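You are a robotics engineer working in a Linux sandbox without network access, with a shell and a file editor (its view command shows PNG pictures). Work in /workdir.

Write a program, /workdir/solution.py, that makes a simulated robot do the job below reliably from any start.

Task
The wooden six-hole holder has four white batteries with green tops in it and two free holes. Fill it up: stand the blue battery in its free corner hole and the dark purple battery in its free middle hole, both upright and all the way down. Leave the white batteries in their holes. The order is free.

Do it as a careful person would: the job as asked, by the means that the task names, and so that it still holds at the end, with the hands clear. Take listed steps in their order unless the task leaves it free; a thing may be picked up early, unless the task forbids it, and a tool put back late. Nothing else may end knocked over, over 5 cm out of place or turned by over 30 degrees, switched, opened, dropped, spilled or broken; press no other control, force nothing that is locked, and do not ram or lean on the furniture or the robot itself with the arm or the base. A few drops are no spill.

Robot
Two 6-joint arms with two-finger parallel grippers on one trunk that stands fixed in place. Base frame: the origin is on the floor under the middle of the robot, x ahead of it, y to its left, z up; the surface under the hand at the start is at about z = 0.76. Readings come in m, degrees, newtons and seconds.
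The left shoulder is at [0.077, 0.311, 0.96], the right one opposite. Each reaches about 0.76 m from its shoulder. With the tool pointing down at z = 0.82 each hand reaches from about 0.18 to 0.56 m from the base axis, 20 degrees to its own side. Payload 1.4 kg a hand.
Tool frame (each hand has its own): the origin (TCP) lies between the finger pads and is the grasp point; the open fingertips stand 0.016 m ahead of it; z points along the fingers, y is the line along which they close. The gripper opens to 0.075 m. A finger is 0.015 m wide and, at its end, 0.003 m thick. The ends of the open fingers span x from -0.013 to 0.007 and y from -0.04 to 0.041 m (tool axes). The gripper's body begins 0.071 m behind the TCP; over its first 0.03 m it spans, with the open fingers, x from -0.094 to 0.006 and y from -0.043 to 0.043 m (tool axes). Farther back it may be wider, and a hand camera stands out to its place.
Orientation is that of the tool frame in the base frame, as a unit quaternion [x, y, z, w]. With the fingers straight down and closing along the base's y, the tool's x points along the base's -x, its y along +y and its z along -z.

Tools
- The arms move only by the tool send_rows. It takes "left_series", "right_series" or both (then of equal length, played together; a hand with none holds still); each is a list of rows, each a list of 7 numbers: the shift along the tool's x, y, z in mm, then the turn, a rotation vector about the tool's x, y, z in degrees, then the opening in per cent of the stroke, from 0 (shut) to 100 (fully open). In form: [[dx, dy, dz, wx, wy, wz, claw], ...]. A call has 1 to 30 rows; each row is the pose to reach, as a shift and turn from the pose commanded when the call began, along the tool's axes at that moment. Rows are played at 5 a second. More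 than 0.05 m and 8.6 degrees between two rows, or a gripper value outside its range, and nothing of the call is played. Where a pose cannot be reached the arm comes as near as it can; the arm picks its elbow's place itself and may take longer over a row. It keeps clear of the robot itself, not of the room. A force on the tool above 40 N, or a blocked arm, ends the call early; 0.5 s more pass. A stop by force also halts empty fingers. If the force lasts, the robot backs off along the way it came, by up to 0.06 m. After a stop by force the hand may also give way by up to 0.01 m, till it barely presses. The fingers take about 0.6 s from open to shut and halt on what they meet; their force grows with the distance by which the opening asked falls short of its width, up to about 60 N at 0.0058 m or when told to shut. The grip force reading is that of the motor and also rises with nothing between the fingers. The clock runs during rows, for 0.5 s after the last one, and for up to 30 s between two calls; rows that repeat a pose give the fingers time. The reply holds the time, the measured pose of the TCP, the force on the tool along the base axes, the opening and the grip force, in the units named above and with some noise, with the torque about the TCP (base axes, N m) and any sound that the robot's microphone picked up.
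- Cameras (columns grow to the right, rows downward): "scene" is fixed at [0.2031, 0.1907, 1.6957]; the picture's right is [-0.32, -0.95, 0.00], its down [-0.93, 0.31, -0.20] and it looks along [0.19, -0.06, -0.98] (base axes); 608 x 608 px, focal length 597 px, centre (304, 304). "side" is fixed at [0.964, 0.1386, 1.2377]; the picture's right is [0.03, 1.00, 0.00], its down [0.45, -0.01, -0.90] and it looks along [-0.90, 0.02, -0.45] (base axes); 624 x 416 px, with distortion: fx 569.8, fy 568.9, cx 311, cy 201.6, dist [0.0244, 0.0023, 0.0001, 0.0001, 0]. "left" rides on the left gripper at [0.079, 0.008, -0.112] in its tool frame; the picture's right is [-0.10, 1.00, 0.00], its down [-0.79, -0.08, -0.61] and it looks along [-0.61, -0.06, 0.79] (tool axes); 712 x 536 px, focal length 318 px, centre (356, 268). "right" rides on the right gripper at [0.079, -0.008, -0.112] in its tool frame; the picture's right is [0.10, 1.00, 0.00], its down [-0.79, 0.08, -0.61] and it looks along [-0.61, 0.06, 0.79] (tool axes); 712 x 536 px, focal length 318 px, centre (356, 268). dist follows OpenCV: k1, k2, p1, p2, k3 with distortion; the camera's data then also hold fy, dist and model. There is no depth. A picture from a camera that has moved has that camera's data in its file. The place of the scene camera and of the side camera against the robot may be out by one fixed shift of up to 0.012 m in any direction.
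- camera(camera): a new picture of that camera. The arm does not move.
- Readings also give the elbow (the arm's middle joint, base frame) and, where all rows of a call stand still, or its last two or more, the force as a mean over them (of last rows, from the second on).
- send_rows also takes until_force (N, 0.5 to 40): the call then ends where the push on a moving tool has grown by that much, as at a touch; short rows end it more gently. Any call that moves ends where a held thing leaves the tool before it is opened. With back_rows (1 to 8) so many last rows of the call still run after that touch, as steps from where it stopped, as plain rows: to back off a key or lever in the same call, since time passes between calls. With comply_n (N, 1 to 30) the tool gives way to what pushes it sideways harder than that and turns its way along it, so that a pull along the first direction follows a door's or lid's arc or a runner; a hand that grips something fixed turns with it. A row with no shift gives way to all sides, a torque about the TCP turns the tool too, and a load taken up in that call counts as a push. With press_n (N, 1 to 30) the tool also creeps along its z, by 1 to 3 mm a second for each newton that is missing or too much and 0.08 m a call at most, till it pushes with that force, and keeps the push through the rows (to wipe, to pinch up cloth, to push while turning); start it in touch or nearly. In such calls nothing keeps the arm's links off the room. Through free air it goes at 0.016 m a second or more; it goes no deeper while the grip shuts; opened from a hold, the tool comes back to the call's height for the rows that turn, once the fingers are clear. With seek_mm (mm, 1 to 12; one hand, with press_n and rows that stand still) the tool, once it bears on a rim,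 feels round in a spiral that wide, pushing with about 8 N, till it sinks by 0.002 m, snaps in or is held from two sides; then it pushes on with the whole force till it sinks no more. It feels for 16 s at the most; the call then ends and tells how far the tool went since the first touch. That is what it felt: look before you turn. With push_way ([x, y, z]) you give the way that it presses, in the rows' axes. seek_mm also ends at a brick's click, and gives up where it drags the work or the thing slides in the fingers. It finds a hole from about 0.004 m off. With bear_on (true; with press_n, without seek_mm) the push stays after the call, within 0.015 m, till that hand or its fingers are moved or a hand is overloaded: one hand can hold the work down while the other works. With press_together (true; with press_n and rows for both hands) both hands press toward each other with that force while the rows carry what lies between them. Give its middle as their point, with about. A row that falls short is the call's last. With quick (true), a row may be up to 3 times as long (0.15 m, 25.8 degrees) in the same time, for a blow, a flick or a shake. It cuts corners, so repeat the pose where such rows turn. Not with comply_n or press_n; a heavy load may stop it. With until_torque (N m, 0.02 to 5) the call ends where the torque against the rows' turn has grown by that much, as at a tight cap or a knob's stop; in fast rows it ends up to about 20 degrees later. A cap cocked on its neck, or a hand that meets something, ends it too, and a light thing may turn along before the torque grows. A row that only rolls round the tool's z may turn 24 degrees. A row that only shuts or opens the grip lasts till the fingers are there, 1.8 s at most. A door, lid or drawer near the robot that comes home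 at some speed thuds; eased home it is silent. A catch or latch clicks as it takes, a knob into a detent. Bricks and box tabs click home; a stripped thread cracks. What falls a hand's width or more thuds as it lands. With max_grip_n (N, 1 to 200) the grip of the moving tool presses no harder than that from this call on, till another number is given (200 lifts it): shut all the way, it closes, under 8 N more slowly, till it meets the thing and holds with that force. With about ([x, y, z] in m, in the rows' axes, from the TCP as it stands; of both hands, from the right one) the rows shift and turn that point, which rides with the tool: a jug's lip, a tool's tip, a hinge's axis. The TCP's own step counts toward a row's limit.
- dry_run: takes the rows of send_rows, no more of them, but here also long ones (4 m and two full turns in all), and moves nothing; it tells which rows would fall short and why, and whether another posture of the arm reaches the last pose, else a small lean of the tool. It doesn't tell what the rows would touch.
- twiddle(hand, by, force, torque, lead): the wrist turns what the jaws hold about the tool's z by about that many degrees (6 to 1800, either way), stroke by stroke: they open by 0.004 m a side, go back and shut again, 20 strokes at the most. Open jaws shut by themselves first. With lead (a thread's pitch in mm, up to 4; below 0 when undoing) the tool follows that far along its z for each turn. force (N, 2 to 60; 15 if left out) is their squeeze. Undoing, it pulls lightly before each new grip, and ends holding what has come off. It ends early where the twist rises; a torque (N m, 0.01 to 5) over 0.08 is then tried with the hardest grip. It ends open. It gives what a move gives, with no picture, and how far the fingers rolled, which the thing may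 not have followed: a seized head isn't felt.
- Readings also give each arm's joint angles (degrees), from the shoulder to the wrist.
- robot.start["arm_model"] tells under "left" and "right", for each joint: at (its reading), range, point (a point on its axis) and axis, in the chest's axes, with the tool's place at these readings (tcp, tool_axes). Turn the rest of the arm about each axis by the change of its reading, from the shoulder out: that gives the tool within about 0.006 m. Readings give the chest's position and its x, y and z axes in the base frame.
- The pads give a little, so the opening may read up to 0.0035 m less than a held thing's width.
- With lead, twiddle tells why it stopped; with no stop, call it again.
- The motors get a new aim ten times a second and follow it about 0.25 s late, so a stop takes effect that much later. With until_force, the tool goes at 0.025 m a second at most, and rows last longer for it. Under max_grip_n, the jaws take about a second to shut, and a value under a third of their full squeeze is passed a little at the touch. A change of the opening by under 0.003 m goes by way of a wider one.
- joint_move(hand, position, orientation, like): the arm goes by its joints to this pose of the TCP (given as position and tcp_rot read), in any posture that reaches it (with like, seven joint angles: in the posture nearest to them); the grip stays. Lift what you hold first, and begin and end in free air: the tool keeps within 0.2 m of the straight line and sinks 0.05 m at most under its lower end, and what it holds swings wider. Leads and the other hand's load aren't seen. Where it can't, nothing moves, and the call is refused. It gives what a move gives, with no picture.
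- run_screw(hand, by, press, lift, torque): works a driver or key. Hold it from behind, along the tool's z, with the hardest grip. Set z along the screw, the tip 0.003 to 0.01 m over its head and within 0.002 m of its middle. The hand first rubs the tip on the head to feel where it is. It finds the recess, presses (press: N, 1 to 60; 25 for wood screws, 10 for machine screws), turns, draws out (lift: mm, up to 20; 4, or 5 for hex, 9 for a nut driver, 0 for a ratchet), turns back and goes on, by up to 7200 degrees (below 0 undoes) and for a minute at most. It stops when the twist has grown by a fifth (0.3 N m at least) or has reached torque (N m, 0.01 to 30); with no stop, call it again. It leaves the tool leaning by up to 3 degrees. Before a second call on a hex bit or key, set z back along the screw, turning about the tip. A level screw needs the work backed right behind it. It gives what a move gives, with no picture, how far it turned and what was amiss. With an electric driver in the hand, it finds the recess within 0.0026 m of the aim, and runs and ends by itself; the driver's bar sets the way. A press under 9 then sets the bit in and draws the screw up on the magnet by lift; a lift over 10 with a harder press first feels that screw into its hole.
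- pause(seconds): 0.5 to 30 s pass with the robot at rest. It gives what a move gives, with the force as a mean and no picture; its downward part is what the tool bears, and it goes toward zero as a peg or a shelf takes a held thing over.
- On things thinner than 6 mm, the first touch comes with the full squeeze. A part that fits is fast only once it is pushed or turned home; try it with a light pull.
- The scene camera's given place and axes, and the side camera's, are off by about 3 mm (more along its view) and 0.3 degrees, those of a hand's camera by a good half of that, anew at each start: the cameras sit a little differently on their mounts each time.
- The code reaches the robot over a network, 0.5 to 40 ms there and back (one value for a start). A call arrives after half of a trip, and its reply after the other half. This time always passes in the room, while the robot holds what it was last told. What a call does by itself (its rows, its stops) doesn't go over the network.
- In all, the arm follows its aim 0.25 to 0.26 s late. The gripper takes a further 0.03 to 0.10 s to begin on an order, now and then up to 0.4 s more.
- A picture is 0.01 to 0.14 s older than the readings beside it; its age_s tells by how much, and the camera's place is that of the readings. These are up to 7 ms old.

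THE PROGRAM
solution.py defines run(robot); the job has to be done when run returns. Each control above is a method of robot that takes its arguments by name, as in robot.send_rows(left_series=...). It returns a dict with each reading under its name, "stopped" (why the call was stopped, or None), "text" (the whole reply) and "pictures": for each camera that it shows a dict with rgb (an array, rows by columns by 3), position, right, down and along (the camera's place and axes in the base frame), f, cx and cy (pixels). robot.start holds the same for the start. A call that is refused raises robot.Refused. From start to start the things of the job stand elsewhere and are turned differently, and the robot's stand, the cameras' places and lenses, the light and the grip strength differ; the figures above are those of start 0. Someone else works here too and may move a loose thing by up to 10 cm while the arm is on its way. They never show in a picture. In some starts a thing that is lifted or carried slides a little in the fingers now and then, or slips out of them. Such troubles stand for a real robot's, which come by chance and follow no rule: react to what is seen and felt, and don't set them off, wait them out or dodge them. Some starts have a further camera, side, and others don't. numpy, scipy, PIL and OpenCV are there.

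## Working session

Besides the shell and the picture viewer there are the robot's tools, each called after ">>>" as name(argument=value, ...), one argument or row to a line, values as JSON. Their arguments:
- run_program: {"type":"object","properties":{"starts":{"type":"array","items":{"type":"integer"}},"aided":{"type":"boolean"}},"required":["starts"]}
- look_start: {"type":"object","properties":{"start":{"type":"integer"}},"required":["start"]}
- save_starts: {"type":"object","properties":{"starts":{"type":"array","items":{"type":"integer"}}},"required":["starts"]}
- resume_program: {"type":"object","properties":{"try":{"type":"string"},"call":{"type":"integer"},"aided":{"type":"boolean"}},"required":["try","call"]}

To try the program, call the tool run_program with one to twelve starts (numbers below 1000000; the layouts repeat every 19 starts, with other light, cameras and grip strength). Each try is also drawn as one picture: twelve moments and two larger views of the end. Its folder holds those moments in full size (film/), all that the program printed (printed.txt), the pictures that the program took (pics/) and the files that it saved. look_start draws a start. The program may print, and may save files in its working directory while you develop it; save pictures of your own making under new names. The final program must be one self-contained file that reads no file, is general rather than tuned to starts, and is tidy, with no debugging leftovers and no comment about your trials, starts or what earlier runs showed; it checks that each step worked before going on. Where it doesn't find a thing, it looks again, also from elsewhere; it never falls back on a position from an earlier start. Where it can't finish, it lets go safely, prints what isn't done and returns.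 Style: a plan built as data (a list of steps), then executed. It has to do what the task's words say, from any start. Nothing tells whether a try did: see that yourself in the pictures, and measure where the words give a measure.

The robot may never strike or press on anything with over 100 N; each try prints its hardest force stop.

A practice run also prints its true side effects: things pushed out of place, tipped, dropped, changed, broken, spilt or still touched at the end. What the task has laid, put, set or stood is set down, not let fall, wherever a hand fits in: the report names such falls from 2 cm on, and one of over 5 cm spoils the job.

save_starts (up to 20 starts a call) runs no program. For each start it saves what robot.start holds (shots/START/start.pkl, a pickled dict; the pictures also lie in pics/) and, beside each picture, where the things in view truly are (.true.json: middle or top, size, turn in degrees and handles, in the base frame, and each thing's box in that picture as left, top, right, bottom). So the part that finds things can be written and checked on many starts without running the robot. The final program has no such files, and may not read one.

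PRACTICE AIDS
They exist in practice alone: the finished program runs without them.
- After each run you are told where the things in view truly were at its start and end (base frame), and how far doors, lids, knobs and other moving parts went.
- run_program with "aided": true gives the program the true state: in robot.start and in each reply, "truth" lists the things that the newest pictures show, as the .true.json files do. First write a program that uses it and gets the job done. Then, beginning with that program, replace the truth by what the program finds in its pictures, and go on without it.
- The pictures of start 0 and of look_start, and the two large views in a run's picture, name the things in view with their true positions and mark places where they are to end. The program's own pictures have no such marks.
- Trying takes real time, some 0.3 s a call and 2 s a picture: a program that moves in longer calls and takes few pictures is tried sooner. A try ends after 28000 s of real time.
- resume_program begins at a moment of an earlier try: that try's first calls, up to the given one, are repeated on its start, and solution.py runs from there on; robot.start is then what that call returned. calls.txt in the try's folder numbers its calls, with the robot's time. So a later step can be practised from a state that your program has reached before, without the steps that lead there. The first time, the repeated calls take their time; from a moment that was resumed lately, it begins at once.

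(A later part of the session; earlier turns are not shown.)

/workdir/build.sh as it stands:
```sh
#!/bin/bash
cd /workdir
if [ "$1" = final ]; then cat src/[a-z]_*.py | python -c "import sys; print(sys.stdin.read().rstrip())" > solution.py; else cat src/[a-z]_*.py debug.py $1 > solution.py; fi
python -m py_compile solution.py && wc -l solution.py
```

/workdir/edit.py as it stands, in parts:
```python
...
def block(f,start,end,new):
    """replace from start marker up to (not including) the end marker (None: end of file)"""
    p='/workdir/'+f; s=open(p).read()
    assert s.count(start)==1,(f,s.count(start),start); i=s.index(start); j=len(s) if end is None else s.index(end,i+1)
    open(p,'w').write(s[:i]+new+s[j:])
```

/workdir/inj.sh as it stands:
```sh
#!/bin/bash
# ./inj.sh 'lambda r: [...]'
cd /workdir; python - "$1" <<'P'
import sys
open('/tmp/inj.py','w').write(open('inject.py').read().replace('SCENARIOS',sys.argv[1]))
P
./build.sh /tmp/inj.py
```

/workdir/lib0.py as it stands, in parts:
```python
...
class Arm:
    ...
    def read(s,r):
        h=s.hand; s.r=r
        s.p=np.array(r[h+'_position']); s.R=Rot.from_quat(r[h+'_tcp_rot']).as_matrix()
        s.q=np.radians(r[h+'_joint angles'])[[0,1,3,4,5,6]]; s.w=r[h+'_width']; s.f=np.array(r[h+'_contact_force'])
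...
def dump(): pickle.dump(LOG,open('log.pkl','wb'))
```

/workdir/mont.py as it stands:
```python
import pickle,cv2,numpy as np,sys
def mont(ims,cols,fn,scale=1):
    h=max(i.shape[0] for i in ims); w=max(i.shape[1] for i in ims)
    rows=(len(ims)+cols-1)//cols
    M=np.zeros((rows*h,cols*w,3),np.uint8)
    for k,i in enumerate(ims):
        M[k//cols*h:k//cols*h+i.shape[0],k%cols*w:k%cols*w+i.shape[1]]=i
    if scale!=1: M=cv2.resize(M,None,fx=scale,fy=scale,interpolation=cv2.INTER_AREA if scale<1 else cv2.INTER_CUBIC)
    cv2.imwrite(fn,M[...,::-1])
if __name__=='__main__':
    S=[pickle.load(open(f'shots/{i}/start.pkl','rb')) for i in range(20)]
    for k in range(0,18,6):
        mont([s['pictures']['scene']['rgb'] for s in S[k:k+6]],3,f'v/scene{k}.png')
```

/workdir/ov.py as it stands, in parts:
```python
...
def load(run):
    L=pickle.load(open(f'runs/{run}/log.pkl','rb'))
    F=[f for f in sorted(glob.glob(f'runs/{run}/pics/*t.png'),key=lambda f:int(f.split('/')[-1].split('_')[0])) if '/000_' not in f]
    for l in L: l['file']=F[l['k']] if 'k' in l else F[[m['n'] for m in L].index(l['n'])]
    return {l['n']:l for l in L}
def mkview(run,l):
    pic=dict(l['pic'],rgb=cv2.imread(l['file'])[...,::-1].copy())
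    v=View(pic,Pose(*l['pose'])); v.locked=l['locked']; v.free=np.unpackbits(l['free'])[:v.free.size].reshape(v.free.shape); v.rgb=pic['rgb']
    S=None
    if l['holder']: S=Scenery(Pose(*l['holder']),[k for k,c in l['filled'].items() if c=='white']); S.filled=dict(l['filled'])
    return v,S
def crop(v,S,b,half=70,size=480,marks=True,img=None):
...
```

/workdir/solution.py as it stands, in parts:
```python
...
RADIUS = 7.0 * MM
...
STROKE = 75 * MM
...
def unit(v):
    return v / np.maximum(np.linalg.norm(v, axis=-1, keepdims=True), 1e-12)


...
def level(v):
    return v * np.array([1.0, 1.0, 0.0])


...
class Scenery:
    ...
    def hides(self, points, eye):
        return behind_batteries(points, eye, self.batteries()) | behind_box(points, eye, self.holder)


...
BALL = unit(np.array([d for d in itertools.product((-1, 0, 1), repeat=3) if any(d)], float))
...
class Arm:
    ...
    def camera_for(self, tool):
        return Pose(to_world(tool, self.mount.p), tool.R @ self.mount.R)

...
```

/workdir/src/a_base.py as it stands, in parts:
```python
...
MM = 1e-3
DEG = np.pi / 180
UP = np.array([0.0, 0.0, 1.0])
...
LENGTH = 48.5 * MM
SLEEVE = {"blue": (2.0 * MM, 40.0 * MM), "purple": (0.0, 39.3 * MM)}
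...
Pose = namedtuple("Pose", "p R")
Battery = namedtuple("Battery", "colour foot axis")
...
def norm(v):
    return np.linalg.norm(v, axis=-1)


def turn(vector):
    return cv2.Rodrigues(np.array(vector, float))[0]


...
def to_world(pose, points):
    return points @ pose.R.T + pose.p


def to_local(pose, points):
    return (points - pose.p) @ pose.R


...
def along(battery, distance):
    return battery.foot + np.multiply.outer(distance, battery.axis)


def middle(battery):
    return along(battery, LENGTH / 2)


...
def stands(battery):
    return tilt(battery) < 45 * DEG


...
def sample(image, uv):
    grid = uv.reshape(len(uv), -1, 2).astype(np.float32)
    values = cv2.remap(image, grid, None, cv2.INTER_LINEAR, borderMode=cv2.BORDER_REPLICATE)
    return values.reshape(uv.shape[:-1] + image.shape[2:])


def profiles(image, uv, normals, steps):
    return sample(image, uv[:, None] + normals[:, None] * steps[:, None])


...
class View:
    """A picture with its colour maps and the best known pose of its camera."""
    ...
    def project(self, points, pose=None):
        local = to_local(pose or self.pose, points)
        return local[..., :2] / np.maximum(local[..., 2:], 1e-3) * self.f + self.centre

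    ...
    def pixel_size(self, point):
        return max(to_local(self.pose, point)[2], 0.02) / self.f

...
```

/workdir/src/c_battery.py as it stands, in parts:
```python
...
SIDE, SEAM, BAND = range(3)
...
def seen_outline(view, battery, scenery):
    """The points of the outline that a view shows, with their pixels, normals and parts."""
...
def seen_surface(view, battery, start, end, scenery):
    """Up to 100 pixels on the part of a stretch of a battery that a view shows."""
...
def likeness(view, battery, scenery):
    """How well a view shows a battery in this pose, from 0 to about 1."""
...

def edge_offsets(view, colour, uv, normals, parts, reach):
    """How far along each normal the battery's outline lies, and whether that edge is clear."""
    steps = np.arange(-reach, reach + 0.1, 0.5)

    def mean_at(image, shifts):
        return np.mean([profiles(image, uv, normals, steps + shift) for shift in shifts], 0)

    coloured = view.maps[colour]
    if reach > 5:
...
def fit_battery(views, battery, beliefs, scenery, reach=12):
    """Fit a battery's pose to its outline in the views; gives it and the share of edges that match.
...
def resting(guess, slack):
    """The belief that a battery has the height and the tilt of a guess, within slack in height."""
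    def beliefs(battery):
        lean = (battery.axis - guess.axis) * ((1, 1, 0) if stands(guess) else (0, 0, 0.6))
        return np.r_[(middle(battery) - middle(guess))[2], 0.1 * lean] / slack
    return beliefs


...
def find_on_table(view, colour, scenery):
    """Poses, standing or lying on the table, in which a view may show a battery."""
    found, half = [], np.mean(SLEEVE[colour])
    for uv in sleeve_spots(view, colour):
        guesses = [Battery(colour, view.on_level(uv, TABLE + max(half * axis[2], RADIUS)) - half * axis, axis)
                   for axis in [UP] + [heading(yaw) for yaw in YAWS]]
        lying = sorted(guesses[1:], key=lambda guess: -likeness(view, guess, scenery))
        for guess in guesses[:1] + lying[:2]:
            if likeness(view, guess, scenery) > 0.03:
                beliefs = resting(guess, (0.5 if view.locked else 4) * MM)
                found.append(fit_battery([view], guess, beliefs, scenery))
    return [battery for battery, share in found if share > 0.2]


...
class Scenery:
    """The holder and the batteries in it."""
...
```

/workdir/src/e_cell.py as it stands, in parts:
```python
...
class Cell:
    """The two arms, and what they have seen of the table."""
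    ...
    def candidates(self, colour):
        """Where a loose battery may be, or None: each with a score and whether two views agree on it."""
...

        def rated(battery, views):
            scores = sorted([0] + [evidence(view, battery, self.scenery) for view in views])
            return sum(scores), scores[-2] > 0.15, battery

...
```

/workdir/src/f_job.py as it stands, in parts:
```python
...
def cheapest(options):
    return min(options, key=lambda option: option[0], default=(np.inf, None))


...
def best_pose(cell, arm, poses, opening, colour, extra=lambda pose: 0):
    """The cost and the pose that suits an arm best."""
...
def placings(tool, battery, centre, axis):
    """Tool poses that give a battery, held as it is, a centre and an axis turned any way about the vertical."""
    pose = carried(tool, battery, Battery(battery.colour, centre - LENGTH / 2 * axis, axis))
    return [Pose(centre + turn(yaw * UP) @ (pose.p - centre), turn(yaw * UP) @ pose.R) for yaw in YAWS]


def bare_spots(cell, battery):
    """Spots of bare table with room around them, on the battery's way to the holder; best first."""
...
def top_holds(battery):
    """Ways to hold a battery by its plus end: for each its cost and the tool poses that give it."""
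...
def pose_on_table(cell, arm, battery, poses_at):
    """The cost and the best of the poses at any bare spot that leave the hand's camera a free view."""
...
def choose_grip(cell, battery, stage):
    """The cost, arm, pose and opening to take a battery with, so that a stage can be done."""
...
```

```bash
cd /workdir && cat dev.py && python ov.py 019_start24 155 156 160 161 163 164
```

```text
import glob,pickle,time,sys
for f in sorted(glob.glob('/workdir/src/[a-y]_*.py')): exec(compile(open(f).read(),f,'exec'))
from mont import mont
np.set_printoptions(suppress=True,linewidth=200)
def campose(p): return Pose(np.array(p['position']),Rotation.from_matrix(np.column_stack([p['right'],p['down'],p['along']])).as_matrix())Traceback (most recent call last):
  File "/workdir/ov.py", line 34, in <module>
    else: im=crop(v,S,Battery(*(l['fit'] or l['guess'][-1])))
                                            ~~~~~~~~~~^^^^
IndexError: list index out of range
```

View /workdir/v/m.png

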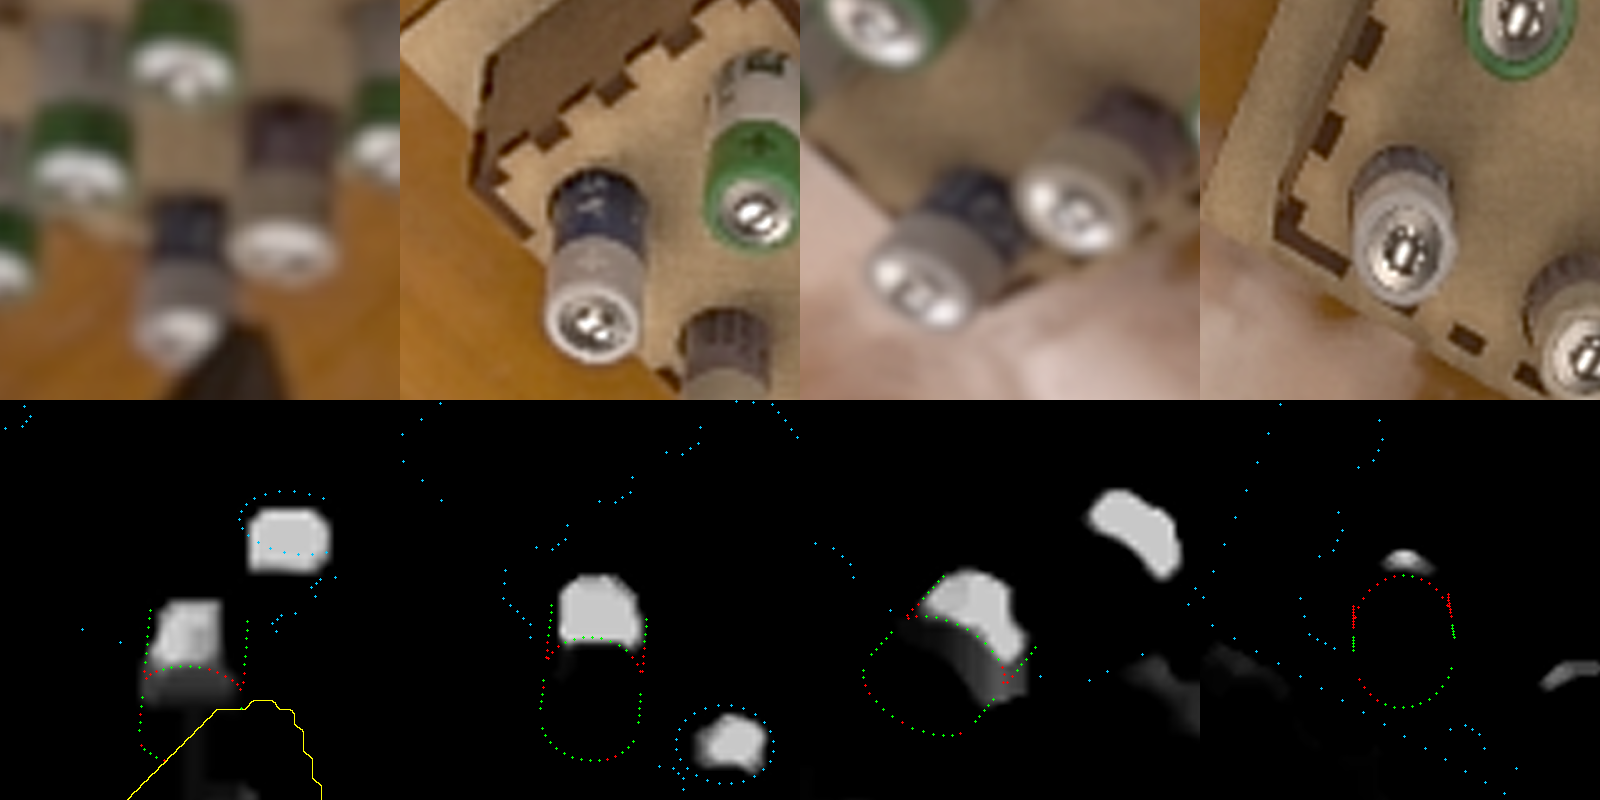

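```bash
cd /workdir && cat > t32.py <<'E'
from ov import *
run='019_start24'; L=load(run); ims=[]
b=Battery(*L[161]['fit'])
fl=Battery('blue',along(b,sum(SLEEVE['blue'])),-b.axis)
for n in (155,156,160,161,163,164):
    v,S=mkview(run,L[n])
    print(n,v.locked,[round(float(likeness(v,x,S)),2) for x in (b,fl)],[round(float(sample(v.maps['pale'],seen_surface(v,x,SLEEVE['blue'][1],LENGTH,S)).mean()),2) if len(seen_surface(v,x,SLEEVE['blue'][1],LENGTH,S)) else None for x in (b,fl)])
    ims.append(crop(v,S,b,size=400,half=80))
mont(ims,3,'v/m.png')
E
python t32.py
```

```text
155 True [0.81, 0.87] [0.86, 1.0]
156 True [0.59, 0.6] [0.94, 0.97]
160 True [0.84, 0.84] [1.0, 1.0]
161 False [0.13, 0.19] [0.88, 1.0]
163 True [0.87, 0.87] [1.0, 1.0]
164 False [0.04, 0.09] [0.24, 1.0]
```

View /workdir/v/m.png

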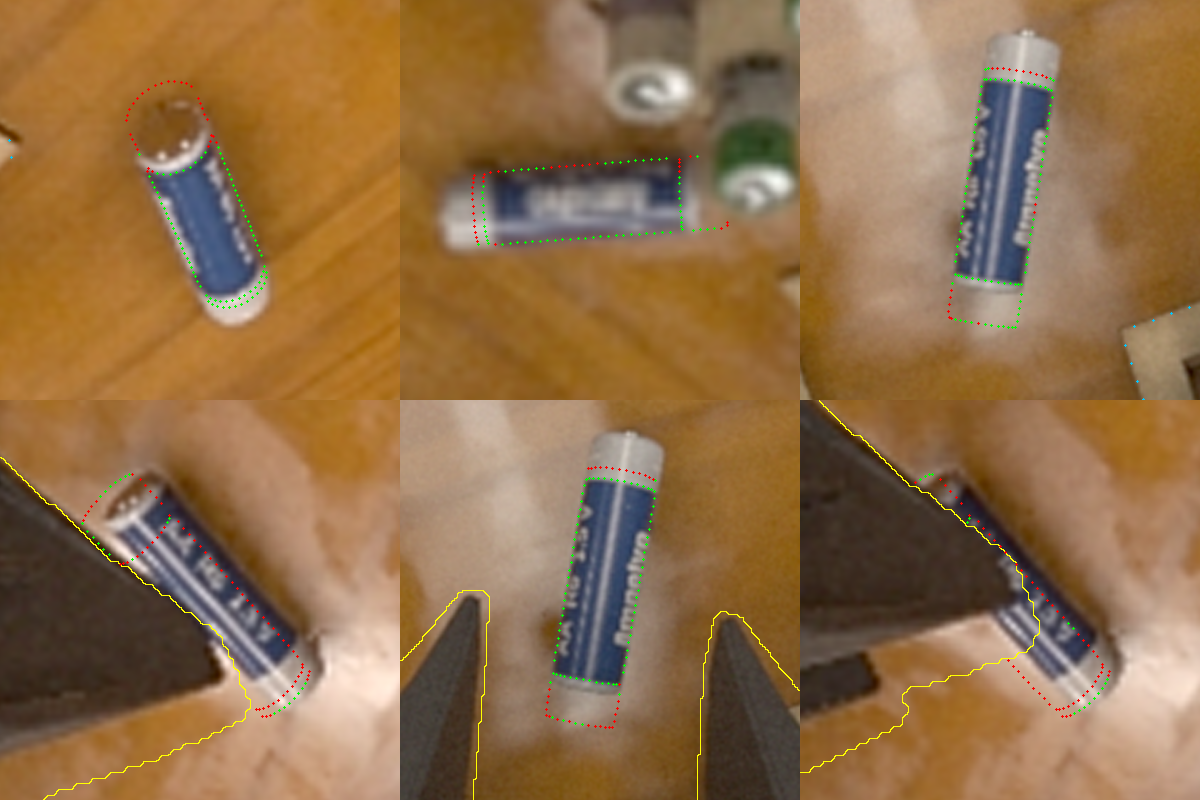

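```bash
cd /workdir && cat > t33.py <<'E'
from ov import *
import os
D=[]
for f in sorted(glob.glob('runs/01[2-9]*/log.pkl')):
    run=f.split('/')[1]
    try: L=load(run)
    except Exception as e: continue
    ns=sorted(L)
    for i,n in enumerate(ns):
        l=L[n]
        if not l['locked'] or not l['holder']: continue
        # lying batteries: own fit, or (overviews) the next guess
        c=[Battery(*b) for b in ([l['fit']] if l['fit'] else [])]
        over=not l['fit'] and l['pose'][0][2]>1.0
        if over:
            nx=[L[m] for m in ns[i+1:i+4] if L[m]['fit']]
            if nx: c=[Battery(*b) for b in nx[0]['guess']]
        for b in c:
            T=l['truth']
            if b.colour not in T or 'H' not in T or abs(b.axis[2])>0.2 or middle(b)[2]>0.772: continue
            H=Pose(np.array(T['H']['centre'])+15*MM*UP,turn((T['H']['yaw']-90)*DEG*UP))
            t=to_world(Pose(*l['holder']),to_local(H,np.array(T[b.colour]['centre'])))
            fl=Battery(b.colour,along(b,sum(SLEEVE[b.colour])),-b.axis)
            e=[abs((along(x,25*MM)-t)@b.axis) for x in (b,fl)]
            x=(b,fl)[int(e[1]<e[0])]
            if norm(along(x,25*MM)-t)>3*MM: continue
            if e[1]<e[0]: print('flipped',run,n,b.colour,np.round(np.array(e)/MM,1))
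            D.append((run,n,over,tuple(x)))
print(len(D),sum(d[2] for d in D),sum(d[3][0]=='purple' for d in D))
pickle.dump(D,open('/tmp/lying.pkl','wb'))
E
python t33.py
```

```text
flipped 015_start13 3 blue [7.2 0.8]
flipped 015_start13 4 blue [7.2 0.8]
flipped 019_start20 51 blue [7.6 0.4]
flipped 019_start20 52 blue [7.6 0.4]
flipped 019_start20 56 blue [7.9 0.1]
flipped 019_start20 59 blue [8.1 0.1]
flipped 019_start20 62 blue [8.1 0.1]
flipped 019_start24 155 blue [8.9 0.9]
flipped 019_start24 156 blue [8.9 0.9]
flipped 019_start24 160 blue [8.1 0.1]
flipped 019_start24 163 blue [8.2 0.2]
flipped 019_start24 166 blue [8.2 0.2]
flipped 019_start25 31 purple [9.7 1. ]
flipped 019_start25 35 purple [9.7 1. ]
flipped 019_start25 36 purple [9.7 1. ]
flipped 019_start25 170 purple [9.7 1. ]
flipped 019_start25 171 purple [9.7 1. ]
flipped 019_start25 178 purple [8.8 1.9]
flipped 019_start25 179 purple [8.8 1.9]
flipped 019_start25 181 purple [9.7 1. ]
flipped 019_start25 182 purple [9.7 1. ]
476 219 130
```

```bash
cd /workdir && cat > t34.py <<'E'
from ov import *
D=pickle.load(open('/tmp/lying.pkl','rb'))
Ls={}; out=[]
for run,n,over,b in D:
    if run not in Ls: Ls[run]=load(run)
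    v,S=mkview(run,Ls[run][n]); b=Battery(*b)
    c=np.rint(v.project(middle(b))).astype(int); h=int(45*MM/v.pixel_size(middle(b)))+10
    x0,y0=max(0,c[0]-h),max(0,c[1]-h); sl=np.s_[y0:c[1]+h,x0:c[0]+h]
    if min(v.free[sl].shape)<10: continue
    d=dict(v.__dict__); d['pose']=tuple(v.pose)
    for k in ('linear','free','warmth','rgb'): d[k]=np.ascontiguousarray(d[k][sl])
    d['maps']={k:np.ascontiguousarray(m[sl]).astype(np.float32) for k,m in v.maps.items() if k in ('blue','purple','pale','wood')}; d['centre']=v.centre-(x0,y0)
    out.append((run,n,over,tuple(b),d,tuple(S.holder),S.filled))
pickle.dump(out,open('/tmp/lying2.pkl','wb')); print(len(out))
E
time python t34.py
cat > t35.py <<'E'
from ov import *
def data():
    for run,n,over,b,d,H,filled in pickle.load(open('/tmp/lying2.pkl','rb')):
        v=View.__new__(View); v.__dict__.update(d); v.pose=Pose(*d['pose'])
        S=Scenery(Pose(*H),[k for k,c in filled.items() if c=='white']); S.filled=filled
        yield run,n,over,Battery(*b),v,S
def flip(b): return Battery(b.colour,along(b,sum(SLEEVE[b.colour])),-b.axis)
def A(v,b,S):
    band=seen_surface(v,b,SLEEVE[b.colour][1],LENGTH,S)
    return -np.mean(sample(v.warmth,band)) if len(band)>20 else np.nan
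def P(v,b,S):
    band=seen_surface(v,b,SLEEVE[b.colour][1],LENGTH,S)
    return np.mean(sample(v.maps['pale'],band)) if len(band)>20 else np.nan
def C(v,b,S):
    p,uv,n,parts=seen_outline(v,b,S)
    k=(parts==BAND)&((p-b.foot)@b.axis>0.02)
    if k.sum()<8: return np.nan
    pr=np.log(profiles(v.linear,uv[k],n[k],np.array([-1.5,1.5]))+.003)
    return np.minimum(norm(pr[:,0]-pr[:,1]),1.5).mean()
def Wd(v,b,S):
    p,uv,n,parts=seen_outline(v,b,S)
    k=(parts==BAND)&((p-b.foot)@b.axis>0.02)
    if k.sum()<8: return np.nan
    g=1+0.8*MM/v.pixel_size(b.foot)
    pr=profiles(v.warmth,uv[k],n[k],np.array([-g,g]))
    return np.clip(pr[:,1]-pr[:,0],-.4,.4).mean()
if __name__=='__main__':
    R=[]
    for run,n,over,b,v,S in data():
        if likeness(v,b,S)<.1: continue
        R.append((run,n,over,b.colour,[f(v,b,S)-f(v,flip(b),S) for f in (P,A,C,Wd)]))
    for col in ('blue','purple'):
        M=np.array([r[4] for r in R if r[3]==col]); print(col,len(M)); print(np.round(np.nanpercentile(M,[0,1,3,10,50],axis=0),2), np.isnan(M).sum(0))
    for r in R:
        if (np.array(r[4][1:])<(0.08,.05,.03)).any(): print(r[:4],np.round(r[4],2))
E
python t35.py
```

```text
476
blue 343
[[-0.16 -0.04 -0.11 -0.01]
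 [ 0.    0.16  0.13  0.  ]
 [ 0.    0.22  0.38  0.02]
 [ 0.11  0.35  0.6   0.09]
 [ 0.47  0.79  0.98  0.28]] [9 9 9 9]
purple 126
[[-0.18  0.02  0.1  -0.25]
 [-0.16  0.15  0.19 -0.18]
 [-0.01  0.29  0.23 -0.12]
 [ 0.21  0.53  0.37 -0.03]
 [ 0.7   0.96  0.86  0.3 ]] [42 42 42 42]
('012_start1', 3, np.True_, 'blue') [0.56 0.95 0.58 0.02]
('013_start11', 3, np.True_, 'blue') [0.6  0.95 0.58 0.  ]
('013_start7', 47, np.True_, 'blue') [0.75 1.2  0.5  0.02]
('013_start9', 3, np.True_, 'blue') [0.59 0.93 0.64 0.03]
('015_start13', 3, np.True_, 'blue') [0.61 0.98 0.47 0.01]
('017_start11', 3, np.True_, 'blue') [0.61 0.97 0.63 0.02]
('018_start20', 3, np.True_, 'blue') [0.54 0.93 0.58 0.03]
('018_start20', 54, False, 'purple') [ 0.96  1.74  0.4  -0.02]
('018_start20', 115, False, 'purple') [ 0.99  1.23  0.66 -0.04]
('018_start20', 119, False, 'purple') [0.93 1.28 0.71 0.01]
('018_start20', 122, False, 'purple') [0.71 1.34 1.08 0.01]
('018_start21', 36, False, 'purple') [ 1.    1.87  0.82 -0.16]
('018_start21', 41, False, 'purple') [ 1.    1.8   0.47 -0.07]
('018_start21', 44, False, 'purple') [ 0.99  1.91  0.61 -0.03]
('018_start22', 73, np.True_, 'blue') [0.36 0.62 0.26 0.  ]
('018_start22', 100, False, 'blue') [-0.12 -0.02  0.51  0.01]
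('018_start22', 104, False, 'blue') [-0.16 -0.04  0.63 -0.01]
('018_start22', 134, False, 'blue') [0.87 1.33 0.71 0.02]
('018_start23', 3, np.True_, 'blue') [0.46 0.84 0.44 0.  ]
('018_start23', 26, np.True_, 'blue') [0.49 0.86 0.35 0.  ]
('019_start20', 59, False, 'blue') [0.   0.19 0.02 0.01]
('019_start20', 90, np.True_, 'purple') [-0.01  0.02  1.1   0.33]
('019_start20', 189, False, 'purple') [ 0.28  0.65  1.09 -0.25]
('019_start20', 196, False, 'purple') [ 0.89  0.97  0.21 -0.09]
('019_start20', 199, False, 'purple') [ 1.    1.17  0.66 -0.1 ]
('019_start20', 202, False, 'purple') [ 1.    1.24  0.72 -0.14]
('019_start24', 38, False, 'purple') [ 0.66  0.9   0.68 -0.05]
('019_start24', 217, np.True_, 'blue') [ 0.52  0.92 -0.11  0.01]
('019_start24', 222, False, 'blue') [0.51 0.85 0.45 0.02]
('019_start24', 225, False, 'blue') [ 0.25  0.59  0.   -0.01]
('019_start25', 35, np.True_, 'blue') [0.34 0.65 0.37 0.02]
('019_start25', 299, False, 'purple') [ 1.    1.65  0.42 -0.04]
('019_start25', 306, False, 'purple') [ 0.87  1.67  0.85 -0.02]
real	0m20.143s
user	0m17.914s
sys	0m1.519s
```

```bash
cd /workdir && cat > t36.py <<'E'
from t35 import *
R=[]; ims=[]
for run,n,over,b,v,S in data():
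    if likeness(v,b,S)<.1: continue
    R.append((run,n,over,b.colour,[f(v,x,S) for f in (A,C) for x in (b,flip(b))]))
    if (run,n) in [('015_start13',3),('015_start13',4),('019_start20',51),('019_start20',52),('019_start20',59),('019_start25',35),('019_start25',36),('019_start25',170),('019_start25',171),('019_start25',178),('019_start25',179),('019_start24',217)]:
        print(R[-1][:4],np.round(R[-1][4],2),round(likeness(v,b,S),2),round(likeness(v,flip(b),S),2)); ims.append(crop(v,S,b,size=350,half=80))
for col in ('blue','purple'):
    M=np.array([r[4] for r in R if r[3]==col]); print(col,len(M)); print(np.round(np.nanpercentile(M,[0,3,10,50,90,97,100],axis=0),2), np.isnan(M).sum(0))
mont(ims,4,'v/m.png')
E
python t36.py
```

```text
('015_start13', 3, np.True_, 'blue') [-0.24 -1.23  1.34  0.88] 0.95 0.66
('015_start13', 4, np.True_, 'blue') [-0.28 -0.93  1.5   0.42] 0.87 0.67
('019_start20', 51, np.True_, 'purple') [-0.44   nan  1.45   nan] 0.5 0.38
('019_start20', 51, np.True_, 'blue') [-0.25 -0.84  1.5   0.48] 0.58 0.45
('019_start20', 52, np.True_, 'purple') [-0.39 -1.52  1.5   0.55] 0.71 0.41
('019_start20', 52, np.True_, 'blue') [-0.24 -0.6   1.5   0.4 ] 0.86 0.78
('019_start20', 59, False, 'blue') [-0.14 -0.34  0.54  0.52] 0.94 0.94
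('019_start24', 217, np.True_, 'blue') [-0.19 -1.1   1.22  1.33] 0.6 0.44
('019_start25', 35, np.True_, 'purple') [-0.47   nan  1.5    nan] 0.67 0.5
('019_start25', 35, np.True_, 'blue') [-0.24 -0.89  1.41  1.05] 0.9 0.74
('019_start25', 36, np.True_, 'purple') [-0.49   nan  1.5    nan] 0.89 0.67
('019_start25', 36, np.True_, 'blue') [-0.26 -0.97  1.5   0.25] 0.92 0.68
('019_start25', 170, np.True_, 'purple') [-0.46   nan  1.5    nan] 0.66 0.5
('019_start25', 171, np.True_, 'purple') [-0.48   nan  1.5    nan] 0.7 0.53
('019_start25', 178, False, 'purple') [-0.73   nan  0.9    nan] 0.78 0.65
('019_start25', 179, False, 'purple') [-0.42   nan  0.62   nan] 0.56 0.43
blue 343
[[-0.35 -2.44  0.54  0.12]
 [-0.27 -1.66  0.87  0.19]
 [-0.25 -1.48  1.05  0.23]
 [-0.2  -0.98  1.48  0.41]
 [-0.15 -0.55  1.5   0.68]
 [-0.13 -0.42  1.5   0.83]
 [-0.1  -0.2   1.5   1.33]] [8 1 7 2]
purple 126
[[-0.82 -2.27  0.35  0.05]
 [-0.55 -2.13  0.52  0.09]
 [-0.51 -1.99  0.61  0.12]
 [-0.41 -1.34  1.37  0.29]
 [-0.36 -0.89  1.5   0.57]
 [-0.34 -0.73  1.5   0.62]
 [-0.1  -0.41  1.5   0.71]] [ 3 39  2 40]
```

View /workdir/v/m.png

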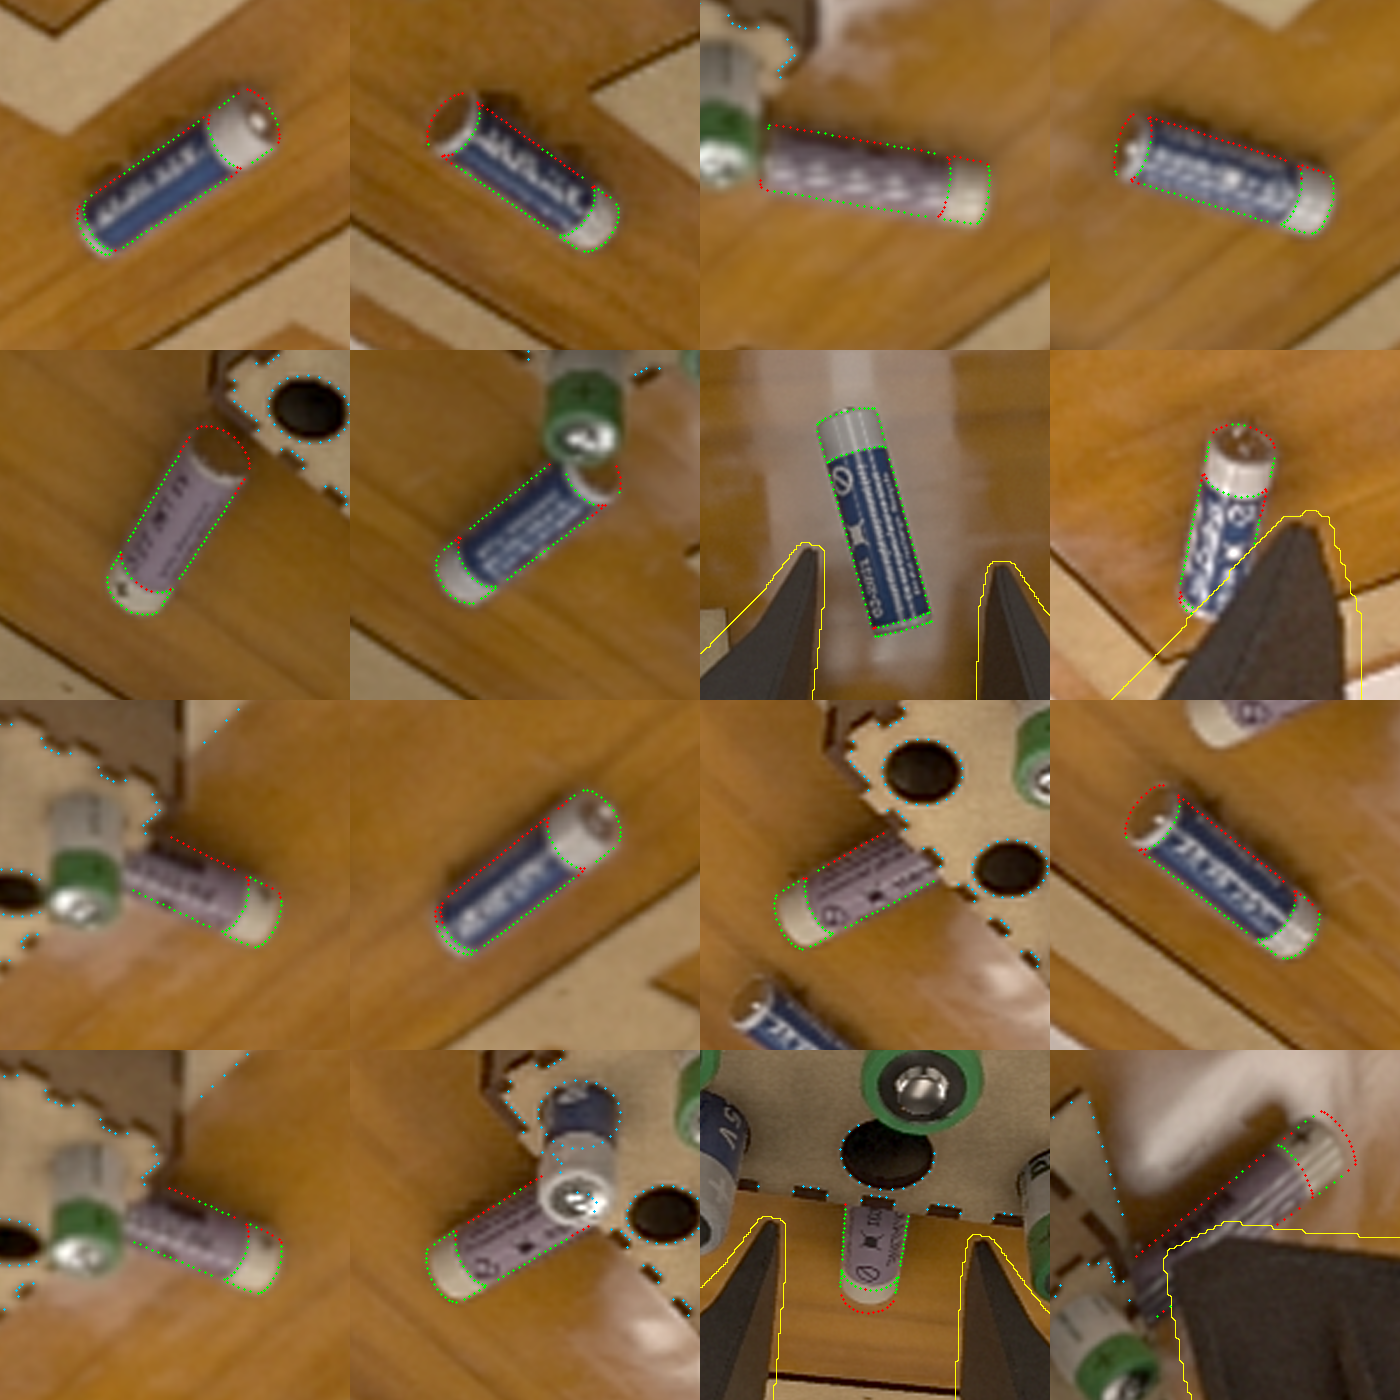

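```bash
cd /workdir && grep -hE "SURVEY|sight" runs/015_start13/dbg.txt | head -20 | cut -c1-290 | sed 's/  */ /g; s/SURVEY ([^{]*//' | grep blue | head -5; echo; grep -hE "SURVEY" runs/019_start25/dbg.txt runs/019_start20/dbg.txt| cut -c1-330 | sed 's/  */ /g; s/SURVEY ([^{]*//'
```

```text
[4 7s] {}) ['purple foot [ 404. -204.1 759.7] axis [ 0.1 -0.1 57.3] ERR [ 0.3 -0.2 -0.3] truetilt 0', 'blue foot [457.2 58. 767.3] axis [ -0. -57.3 -0.4] ERR [ 0.6 -7.2 0.1] truetilt 90']
[41 64s] {1: 'purple'}) ['blue foot [457.2 16.1 766.9] axis [-0.2 57.3 0.1] ERR [ 0.6 1. -0.1] truetilt 90']

[4 7s] {}) ['purple foot [ 307.4 -135.9 760.1] axis [ 0.1 0.1 57.3] ERR [-0.2 -0.4 0.1] truetilt 0', 'blue foot [400.4 57.8 767. ] axis [ 0.6 57.3 0.3] ERR [-0.2 0.7 0.1] truetilt 90']
[26 50s] {}) ['purple foot [380.2 -46.5 767.8] axis [-57.2 2.4 0.1] ERR [-9.8 -0.1 -1.1] truetilt 94', 'blue foot [400.7 57.8 766.7] axis [ 0.1 57.3 0.6] ERR [-0.1 0.7 -0. ] truetilt 90']
[36 79s] {}) ['purple foot [380.2 -46.4 767.9] axis [-57.3 2.2 0.1] ERR [-9.7 -0. -1.1] truetilt 94', 'blue foot [418.8 -32.2 766.8] axis [-0.5 57.3 0.2] ERR [ 0. 0. -0.1] truetilt 90']
[63 137s] {}) ['purple foot [341.3 -47.5 768.3] axis [57.3 1.9 -0.8] ERR [ 1.3 -1.2 -1.1] truetilt 94', 'blue foot [415.7 -82.9 767.1] axis [35. 45.4 -0.4] ERR [ 0.3 -0.7 -0.1] truetilt 90']
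[136 266s] {}) ['purple foot [341.3 -47.5 768.2] axis [57.3 1.8 -0.8] ERR [ 1.3 -1.3 -1.2] truetilt 94', 'blue foot [392.5 -96. 760. ] axis [-0. -0.2 57.3] ERR [-0.7 -0.3 -0. ] truetilt 0']
[171 327s] {0: 'blue'}) ['purple foot [381.2 -43.9 767.7] axis [-57.3 -2.2 0.2] ERR [-9.7 0.7 -1.2] truetilt 94']
[191 360s] {0: 'blue'}) []
[197 364s] {0: 'blue'}) []
[203 369s] {0: 'blue'}) []
[217 396s] {0: 'blue'}) ['purple foot [341.2 -50.1 768.3] axis [57.2 3.5 -0.8] ERR [ 0.2 -0.1 -1. ] truetilt 94']
[236 427s] {0: 'blue'}) []
[242 432s] {0: 'blue'}) []
[248 436s] {0: 'blue'}) []
[266 475s] {0: 'blue'}) ['purple foot [341.2 -46.5 768.6] axis [57.3 1.7 -1.4] ERR [ 1.2 -0.3 -1. ] truetilt 94']
[363 640s] {1: 'purple', 0: 'blue'}) []
[4 7s] {}) ['purple foot [ 417.7 -135. 759.8] axis [ 0.1 -0.2 57.3] ERR [-0.2 0. -0.2] truetilt 0', 'blue foot [419.6 36.7 766.9] axis [-1.6 57.3 0.3] ERR [-0.1 0.7 0. ] truetilt 90']
[27 50s] {}) ['purple foot [390.4 -90.5 767. ] axis [54.4 18. -0.2] ERR [ 0.5 0.6 -0.1] truetilt 90', 'blue foot [420.1 36.9 766.8] axis [-1.7 57.3 0.1] ERR [ 0.3 0.9 -0.1] truetilt 90']
[52 104s] {}) ['purple foot [390.3 -90.6 767. ] axis [54.4 18. -0.3] ERR [ 0.5 0.4 -0.1] truetilt 90', 'blue foot [428.1 18.8 766.9] axis [-55.9 -12.4 0.1] ERR [-7.5 -1.4 0. ] truetilt 90']
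[77 144s] {}) ['purple foot [390.3 -90.6 767. ] axis [54.4 18. -0.3] ERR [ 0.5 0.4 -0.1] truetilt 90']
[91 175s] {}) ['purple foot [ 402. -126.2 767.2] axis [54.3 18.1 -0.2] ERR [ 0.3 -0.4 0.1] truetilt 90', 'blue foot [390.9 -74.3 766.9] axis [19.5 53.9 -0.1] ERR [-0.4 -0.3 -0.2] truetilt 90']
[163 297s] {0: 'blue'}) ['purple foot [ 404.7 -124.2 766.7] axis [54. 19.2 0.1] ERR [ 1. 0.5 -0.2] truetilt 90']
[259 438s] {1: 'purple', 0: 'blue'}) []
```

```bash
cd /workdir && cat > t37.py <<'E'
from ov import *
np.set_printoptions(precision=1)
for run,ns,col in (('015_start13',(3,4),'blue'),('019_start20',(51,52),'blue'),('019_start25',(35,36),'purple')):
    L=load(run); vs=[mkview(run,L[n]) for n in ns]; S=vs[-1][1]; vs=[v for v,_ in vs]
    c=Cell.__new__(Cell); c.scenery=S; c.overviews=vs; c.setbacks=0
    print(run)
    for v in vs:
        for b in find_on_table(v,col,S): print('  f',b.foot/MM,b.axis/DEG,round(likeness(v,b,S),2))
    for sc,sure,b in c.candidates(col):
        if b: print('  c',round(sc,2),sure,b.foot/MM,b.axis/DEG)
E
python t37.py
```

```text
015_start13
  f [ 403.8 -202.8  760. ] [-0.  -0.  57.3] 0.77
  f [ 408.3 -212.6  767. ] [ 27.4 -50.3   0. ] 0.51
  f [ 408.3 -212.7  767. ] [ 27.4 -50.3   0. ] 0.51
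  f [457.7  57.6 767. ] [ -0.4 -57.3  -0.1] 0.65
  f [457.8  57.6 767. ] [ -0.5 -57.3  -0.1] 0.64
  f [ 403.2 -204.2  760. ] [-0.  -0.  57.3] 0.98
  f [ 383.6 -205.6  767. ] [57.   5.4  0. ] 0.89
  f [ 383.6 -205.7  767. ] [57.   5.5  0. ] 0.89
  f [457.   58.1 767. ] [  0.1 -57.3   0. ] 0.69
  f [456.9  58.1 767. ] [  0.2 -57.3   0. ] 0.68
  c 0.72 True [ 403.9 -204.   759.5] [-0.1 -0.1 57.3]
  c 0.2 False [ 409.3 -214.7  766.9] [ 27.5 -50.2   0.1]
  c 0.21 False [ 408.3 -212.6  767. ] [ 27.3 -50.4   0.1]
  c 1.31 True [457.2  58.  767.2] [ -0.1 -57.3  -0.3]
  c 1.31 True [457.2  58.  767.3] [ -0.  -57.3  -0.4]
  c 0.72 True [ 403.9 -204.   759.5] [-0.1 -0.2 57.3]
  c 0.36 False [ 383.8 -205.6  766.7] [57.   5.3  0.1]
  c 0.32 False [ 387.4 -205.4  767. ] [57.   5.5  0. ]
  c 1.31 True [457.2  58.  767.2] [ -0.  -57.3  -0.3]
  c 1.31 True [457.2  57.9 767.2] [ -0.  -57.3  -0.3]
019_start20
  f [388.9 -90.8 767. ] [53.8 19.7 -0. ] 0.52
  f [427.1 -77.  767. ] [-53.9 -19.5   0. ] 0.39
  f [623.7 216.7 767. ] [10.4 56.3 -0. ] 0.29
  f [407.2 -88.9 760. ] [-0.   0.  57.3] 0.49
  f [429.9 -77.5 767. ] [-54.3 -18.2  -0.1] 0.65
  f [390.  -90.6 766.9] [54.5 17.8  0.1] 0.88
  f [428.4  18.9 767. ] [-56.  -12.1  -0. ] 0.78
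  f [428.4  18.9 767. ] [-56.  -12.1  -0. ] 0.78
  c 0.57 True [389.8 -90.7 766.9] [54.4 18.1 -0.1]
  c 0.44 True [429.9 -77.3 766.9] [-54.3 -18.4  -0.1]
  c 0.29 False [623.7 216.7 767. ] [10.4 56.3 -0. ]
  c 0.45 False [407.2 -88.9 760. ] [-0.   0.  57.3]
  c 0.43 True [429.8 -77.3 766.9] [-54.3 -18.4  -0.2]
  c 0.57 True [389.9 -90.7 766.8] [54.4 18.  -0. ]
  c 1.05 True [428.1  18.8 766.9] [-55.9 -12.5   0.1]
  c 1.05 True [428.1  18.8 766.9] [-55.9 -12.4   0.1]
019_start25
  f [381.  -46.9 767. ] [-57.   -5.4   0. ] 0.55
  f [381.  -46.9 767. ] [-57.   -5.5   0. ] 0.55
  f [381.9 -45.2 767. ] [-57.2   2.9   0. ] 0.64
  f [381.9 -45.2 767. ] [-57.2   2.8   0. ] 0.64
  c 1.17 True [380.2 -46.4 767.9] [-57.3   2.2   0.1]
  c 1.17 True [380.2 -46.4 767.9] [-57.3   2.2   0.1]
  c 1.17 True [380.2 -46.4 767.9] [-57.3   2.2   0.1]
  c 1.17 True [380.3 -46.4 767.8] [-57.2   2.6   0.1]
```

```bash
cd /workdir && cat edit.py && python - <<'E'
import re
def sub(f,a,b):
    s=open(f).read(); assert s.count(a)==1,(f,a,s.count(a)); open(f,'w').write(s.replace(a,b))
sub('src/c_battery.py','''def edge_offsets(view''','''def band_score(view, battery, scenery):
    """Over 0 if a view shows a grey band with a clear outline at the plus end, unlike wood or glare."""
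    points, uv, normals, parts = seen_outline(view, battery, scenery)
    rim = (parts == BAND) & ((points - middle(battery)) @ battery.axis > 0)
    band = seen_surface(view, battery, SLEEVE[battery.colour][1], LENGTH, scenery)
    if rim.sum() < 8 or len(band) <= 20:
        return 0.0
    sides = np.log(profiles(view.linear, uv[rim], normals[rim], np.array([-1.5, 1.5])) + 0.003)
    return np.minimum(norm(sides[:, 0] - sides[:, 1]), 1.5).mean() - sample(view.warmth, band).mean()


def right_way_round(views, battery, scenery):
    """The battery with its sleeve where it is and its plus end where the views show the band."""
    reverse = Battery(battery.colour, along(battery, sum(SLEEVE[battery.colour])), -battery.axis)
    ways = [battery] if stands(battery) else [battery, reverse]
    return max(ways, key=lambda way: sum(band_score(view, way, scenery) for view in views))


def edge_offsets(view''')
sub('src/c_battery.py','''                found.append(fit_battery([view], guess, beliefs, scenery))
    return [battery for battery, share in found if share > 0.2]''','''                found.append(fit_battery([view], guess, beliefs, scenery))
    return [right_way_round([view], battery, scenery) for battery, share in found if share > 0.2]''')
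sub('src/e_cell.py','''        def rated(battery, views):
''','''        def rated(battery, views):
            battery = right_way_round(views, battery, self.scenery)
''')
E
python t37.py | grep -v "^  f" ; cat > t38.py <<'E'
from t35 import *
from collections import defaultdict
R=defaultdict(list)
for run,n,over,b,v,S in data():
    if likeness(v,b,S)<.1: continue
    # margin as the program meets it: starting from a fit made the wrong way round, and from a right one
    w=fit_battery([v],flip(b),resting(flip(b),MM),S)[0]; r=fit_battery([v],b,resting(b,MM),S)[0]
    m=[band_score(v,flip(w),S)-band_score(v,w,S),band_score(v,r,S)-band_score(v,flip(r),S)]
    R[b.colour,bool(over)].append(m)
    if min(m)<.35: print(run,n,over,b.colour,np.round(m,2))
for k,M in R.items(): print(k,len(M),np.round(np.percentile(M,[0,3,10,50],axis=0).T,2).tolist())
E
python t38.py
```

```text
def sub(f,*pairs):
    p='/workdir/'+f; s=open(p).read()
    for a,b in zip(pairs[::2],pairs[1::2]):
        assert s.count(a)==1,(f,s.count(a),a[:80]); s=s.replace(a,b)
    open(p,'w').write(s)
def block(f,start,end,new):
    """replace from start marker up to (not including) the end marker (None: end of file)"""
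    p='/workdir/'+f; s=open(p).read()
    assert s.count(start)==1,(f,s.count(start),start); i=s.index(start); j=len(s) if end is None else s.index(end,i+1)
    open(p,'w').write(s[:i]+new+s[j:])
015_start13
  c 0.72 True [ 403.9 -204.   759.5] [-0.1 -0.1 57.3]
  c 0.13 False [ 427.5 -248.3  767. ] [-26.9  50.6  -0.1]
  c 0.13 False [ 427.5 -248.3  767. ] [-27.   50.5  -0.1]
  c 1.81 True [457.2  15.7 767. ] [ 0.  57.3  0.1]
  c 1.81 True [457.3  15.7 767. ] [-0.  57.3  0.1]
  c 0.72 True [ 403.9 -204.   759.5] [-0.1 -0.2 57.3]
  c 0.36 False [ 383.8 -205.6  766.7] [57.   5.3  0.1]
  c 0.17 False [ 429.2 -201.4  767.1] [-57.   -5.5  -0. ]
  c 1.81 True [457.2  15.7 767.1] [ 0.1 57.3 -0. ]
  c 1.81 True [457.2  15.7 767.1] [ 0.1 57.3  0. ]
019_start20
  c 0.57 True [389.8 -90.7 766.9] [54.4 18.1 -0.1]
  c 0.57 True [389.8 -90.7 766.9] [54.4 18.  -0.1]
  c 0.29 False [623.7 216.7 767. ] [10.4 56.3 -0. ]
  c 0.45 False [407.2 -88.9 760. ] [-0.   0.  57.3]
  c 0.57 True [389.9 -90.7 766.9] [54.4 18.1 -0. ]
  c 0.57 True [389.9 -90.7 766.8] [54.4 18.  -0. ]
  c 1.22 True [386.9   9.5 767.1] [55.8 12.9 -0.3]
  c 1.22 True [386.9   9.4 767.1] [55.8 12.9 -0.2]
019_start25
  c 1.6 True [340.3 -44.6 768. ] [57.2 -2.4 -0.4]
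  c 1.6 True [340.3 -44.2 767.9] [57.2 -3.2 -0.4]
  c 1.6 True [340.2 -44.2 767.9] [57.2 -3.1 -0.4]
  c 1.59 True [340.3 -44.2 767.9] [57.2 -3.  -0.4]
018_start20 57 False purple [0.29 1.42]
018_start20 77 False purple [1.09 0.13]
018_start20 78 False purple [0.01 0.38]
019_start20 59 False blue [0.22 0.23]
019_start20 62 False blue [0.19 0.19]
019_start25 178 False purple [-0.13  0.24]
019_start25 220 False purple [0.03 0.68]
019_start25 269 False purple [-0.09  0.46]
019_start25 272 False purple [-0.29  0.37]
019_start25 273 False purple [0.22 0.63]
019_start26 63 True blue [0.08 0.09]
('blue', True) 160 [[0.08, 0.85, 1.06, 1.58], [0.09, 1.0, 1.17, 1.67]]
('blue', False) 183 [[0.19, 0.61, 1.05, 1.75], [0.19, 0.59, 1.11, 1.8]]
('purple', True) 56 [[0.48, 0.66, 0.86, 1.05], [0.72, 0.85, 0.91, 1.07]]
('purple', False) 70 [[-0.29, -0.08, 0.37, 1.4], [0.13, 0.37, 0.62, 1.59]]
```

```bash
cd /workdir && python - <<'E'
from edit import *
block('src/f_job.py','def pose_on_table(','def choose_grip(','''def pose_on_table(cell, arm, tool, battery, axis, extra=lambda pose: 0):
    """The cost and the tool's pose with the battery, held as it is, on a bare spot in the hand's view."""
    options = []
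    for rank, spot in enumerate(bare_spots(cell, battery)):
        poses = [pose for pose in placings(tool, battery, spot + max(LENGTH / 2 * axis[2], RADIUS) * UP, axis)
                 if not cell.scenery.hides(spot + 20 * MM * (UP + BALL), arm.camera_for(pose).p).any()]
        cost, pose = best_pose(cell, arm, poses, STROKE / 2, battery.colour, extra)
        options.append((cost + 0.3 * rank, pose))
        if cost < 1:
            break
    return cheapest(options)


def pose_standing(cell, arm, tool, battery):
    return pose_on_table(cell, arm, tool, battery, UP)


def pose_lying(cell, arm, tool, battery):
    """The cost and the tool's pose with the battery lying where a hand can take it by its plus end."""
    def awkwardness(pose):
        laid = Battery(battery.colour, to_world(pose, to_local(tool, battery.foot)), pose.R @ tool.R.T @ battery.axis)
        _, grips = cheapest(top_holds(laid))
        return min(best_pose(cell, each, grips, STROKE / 2, battery.colour)[0] for each in cell.arms)

    return pose_on_table(cell, arm, tool, battery, unit(level(battery.axis)), awkwardness)


''')
E
grep -m1 -A0 "_SC=" runs/019_start24/solution.py; grep -m1 "_SC=" runs/018_start20/solution.py
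```

```text
_SC=lambda r:[('drop','purple','insert',round(r.uniform(.3,.85),2)),('drop','blue',['set_on_table','insert'][r.integers(2)],round(r.uniform(.3,.85),2))]+[('slide',c,s,round(r.uniform(-3,5),1),round(r.uniform(-14,14))) for c,s in [('purple','insert'),('purple','insert'),('blue','set_on_table'),('blue','set_on_table'),('blue','insert'),('blue','insert')]]
_SC=lambda r:[('drop','purple','insert',round(r.uniform(.3,.85),2)),('drop','blue',['set_on_table','insert'][r.integers(2)],round(r.uniform(.3,.85),2))]
```

```bash
cd /workdir && cp -r src bak/src_020 && ./inj.sh "lambda r:[('drop','purple','insert',round(r.uniform(.3,.85),2)),('drop','blue',['set_on_table','insert'][r.integers(2)],round(r.uniform(.3,.85),2))]+[('slide',c,s,round(r.uniform(-3,5),1),round(r.uniform(-14,14))) for c,s in [('purple','insert'),('purple','insert'),('blue','set_on_table'),('blue','set_on_table'),('blue','insert'),('blue','insert')]]"
```

```text
1783 solution.py
```

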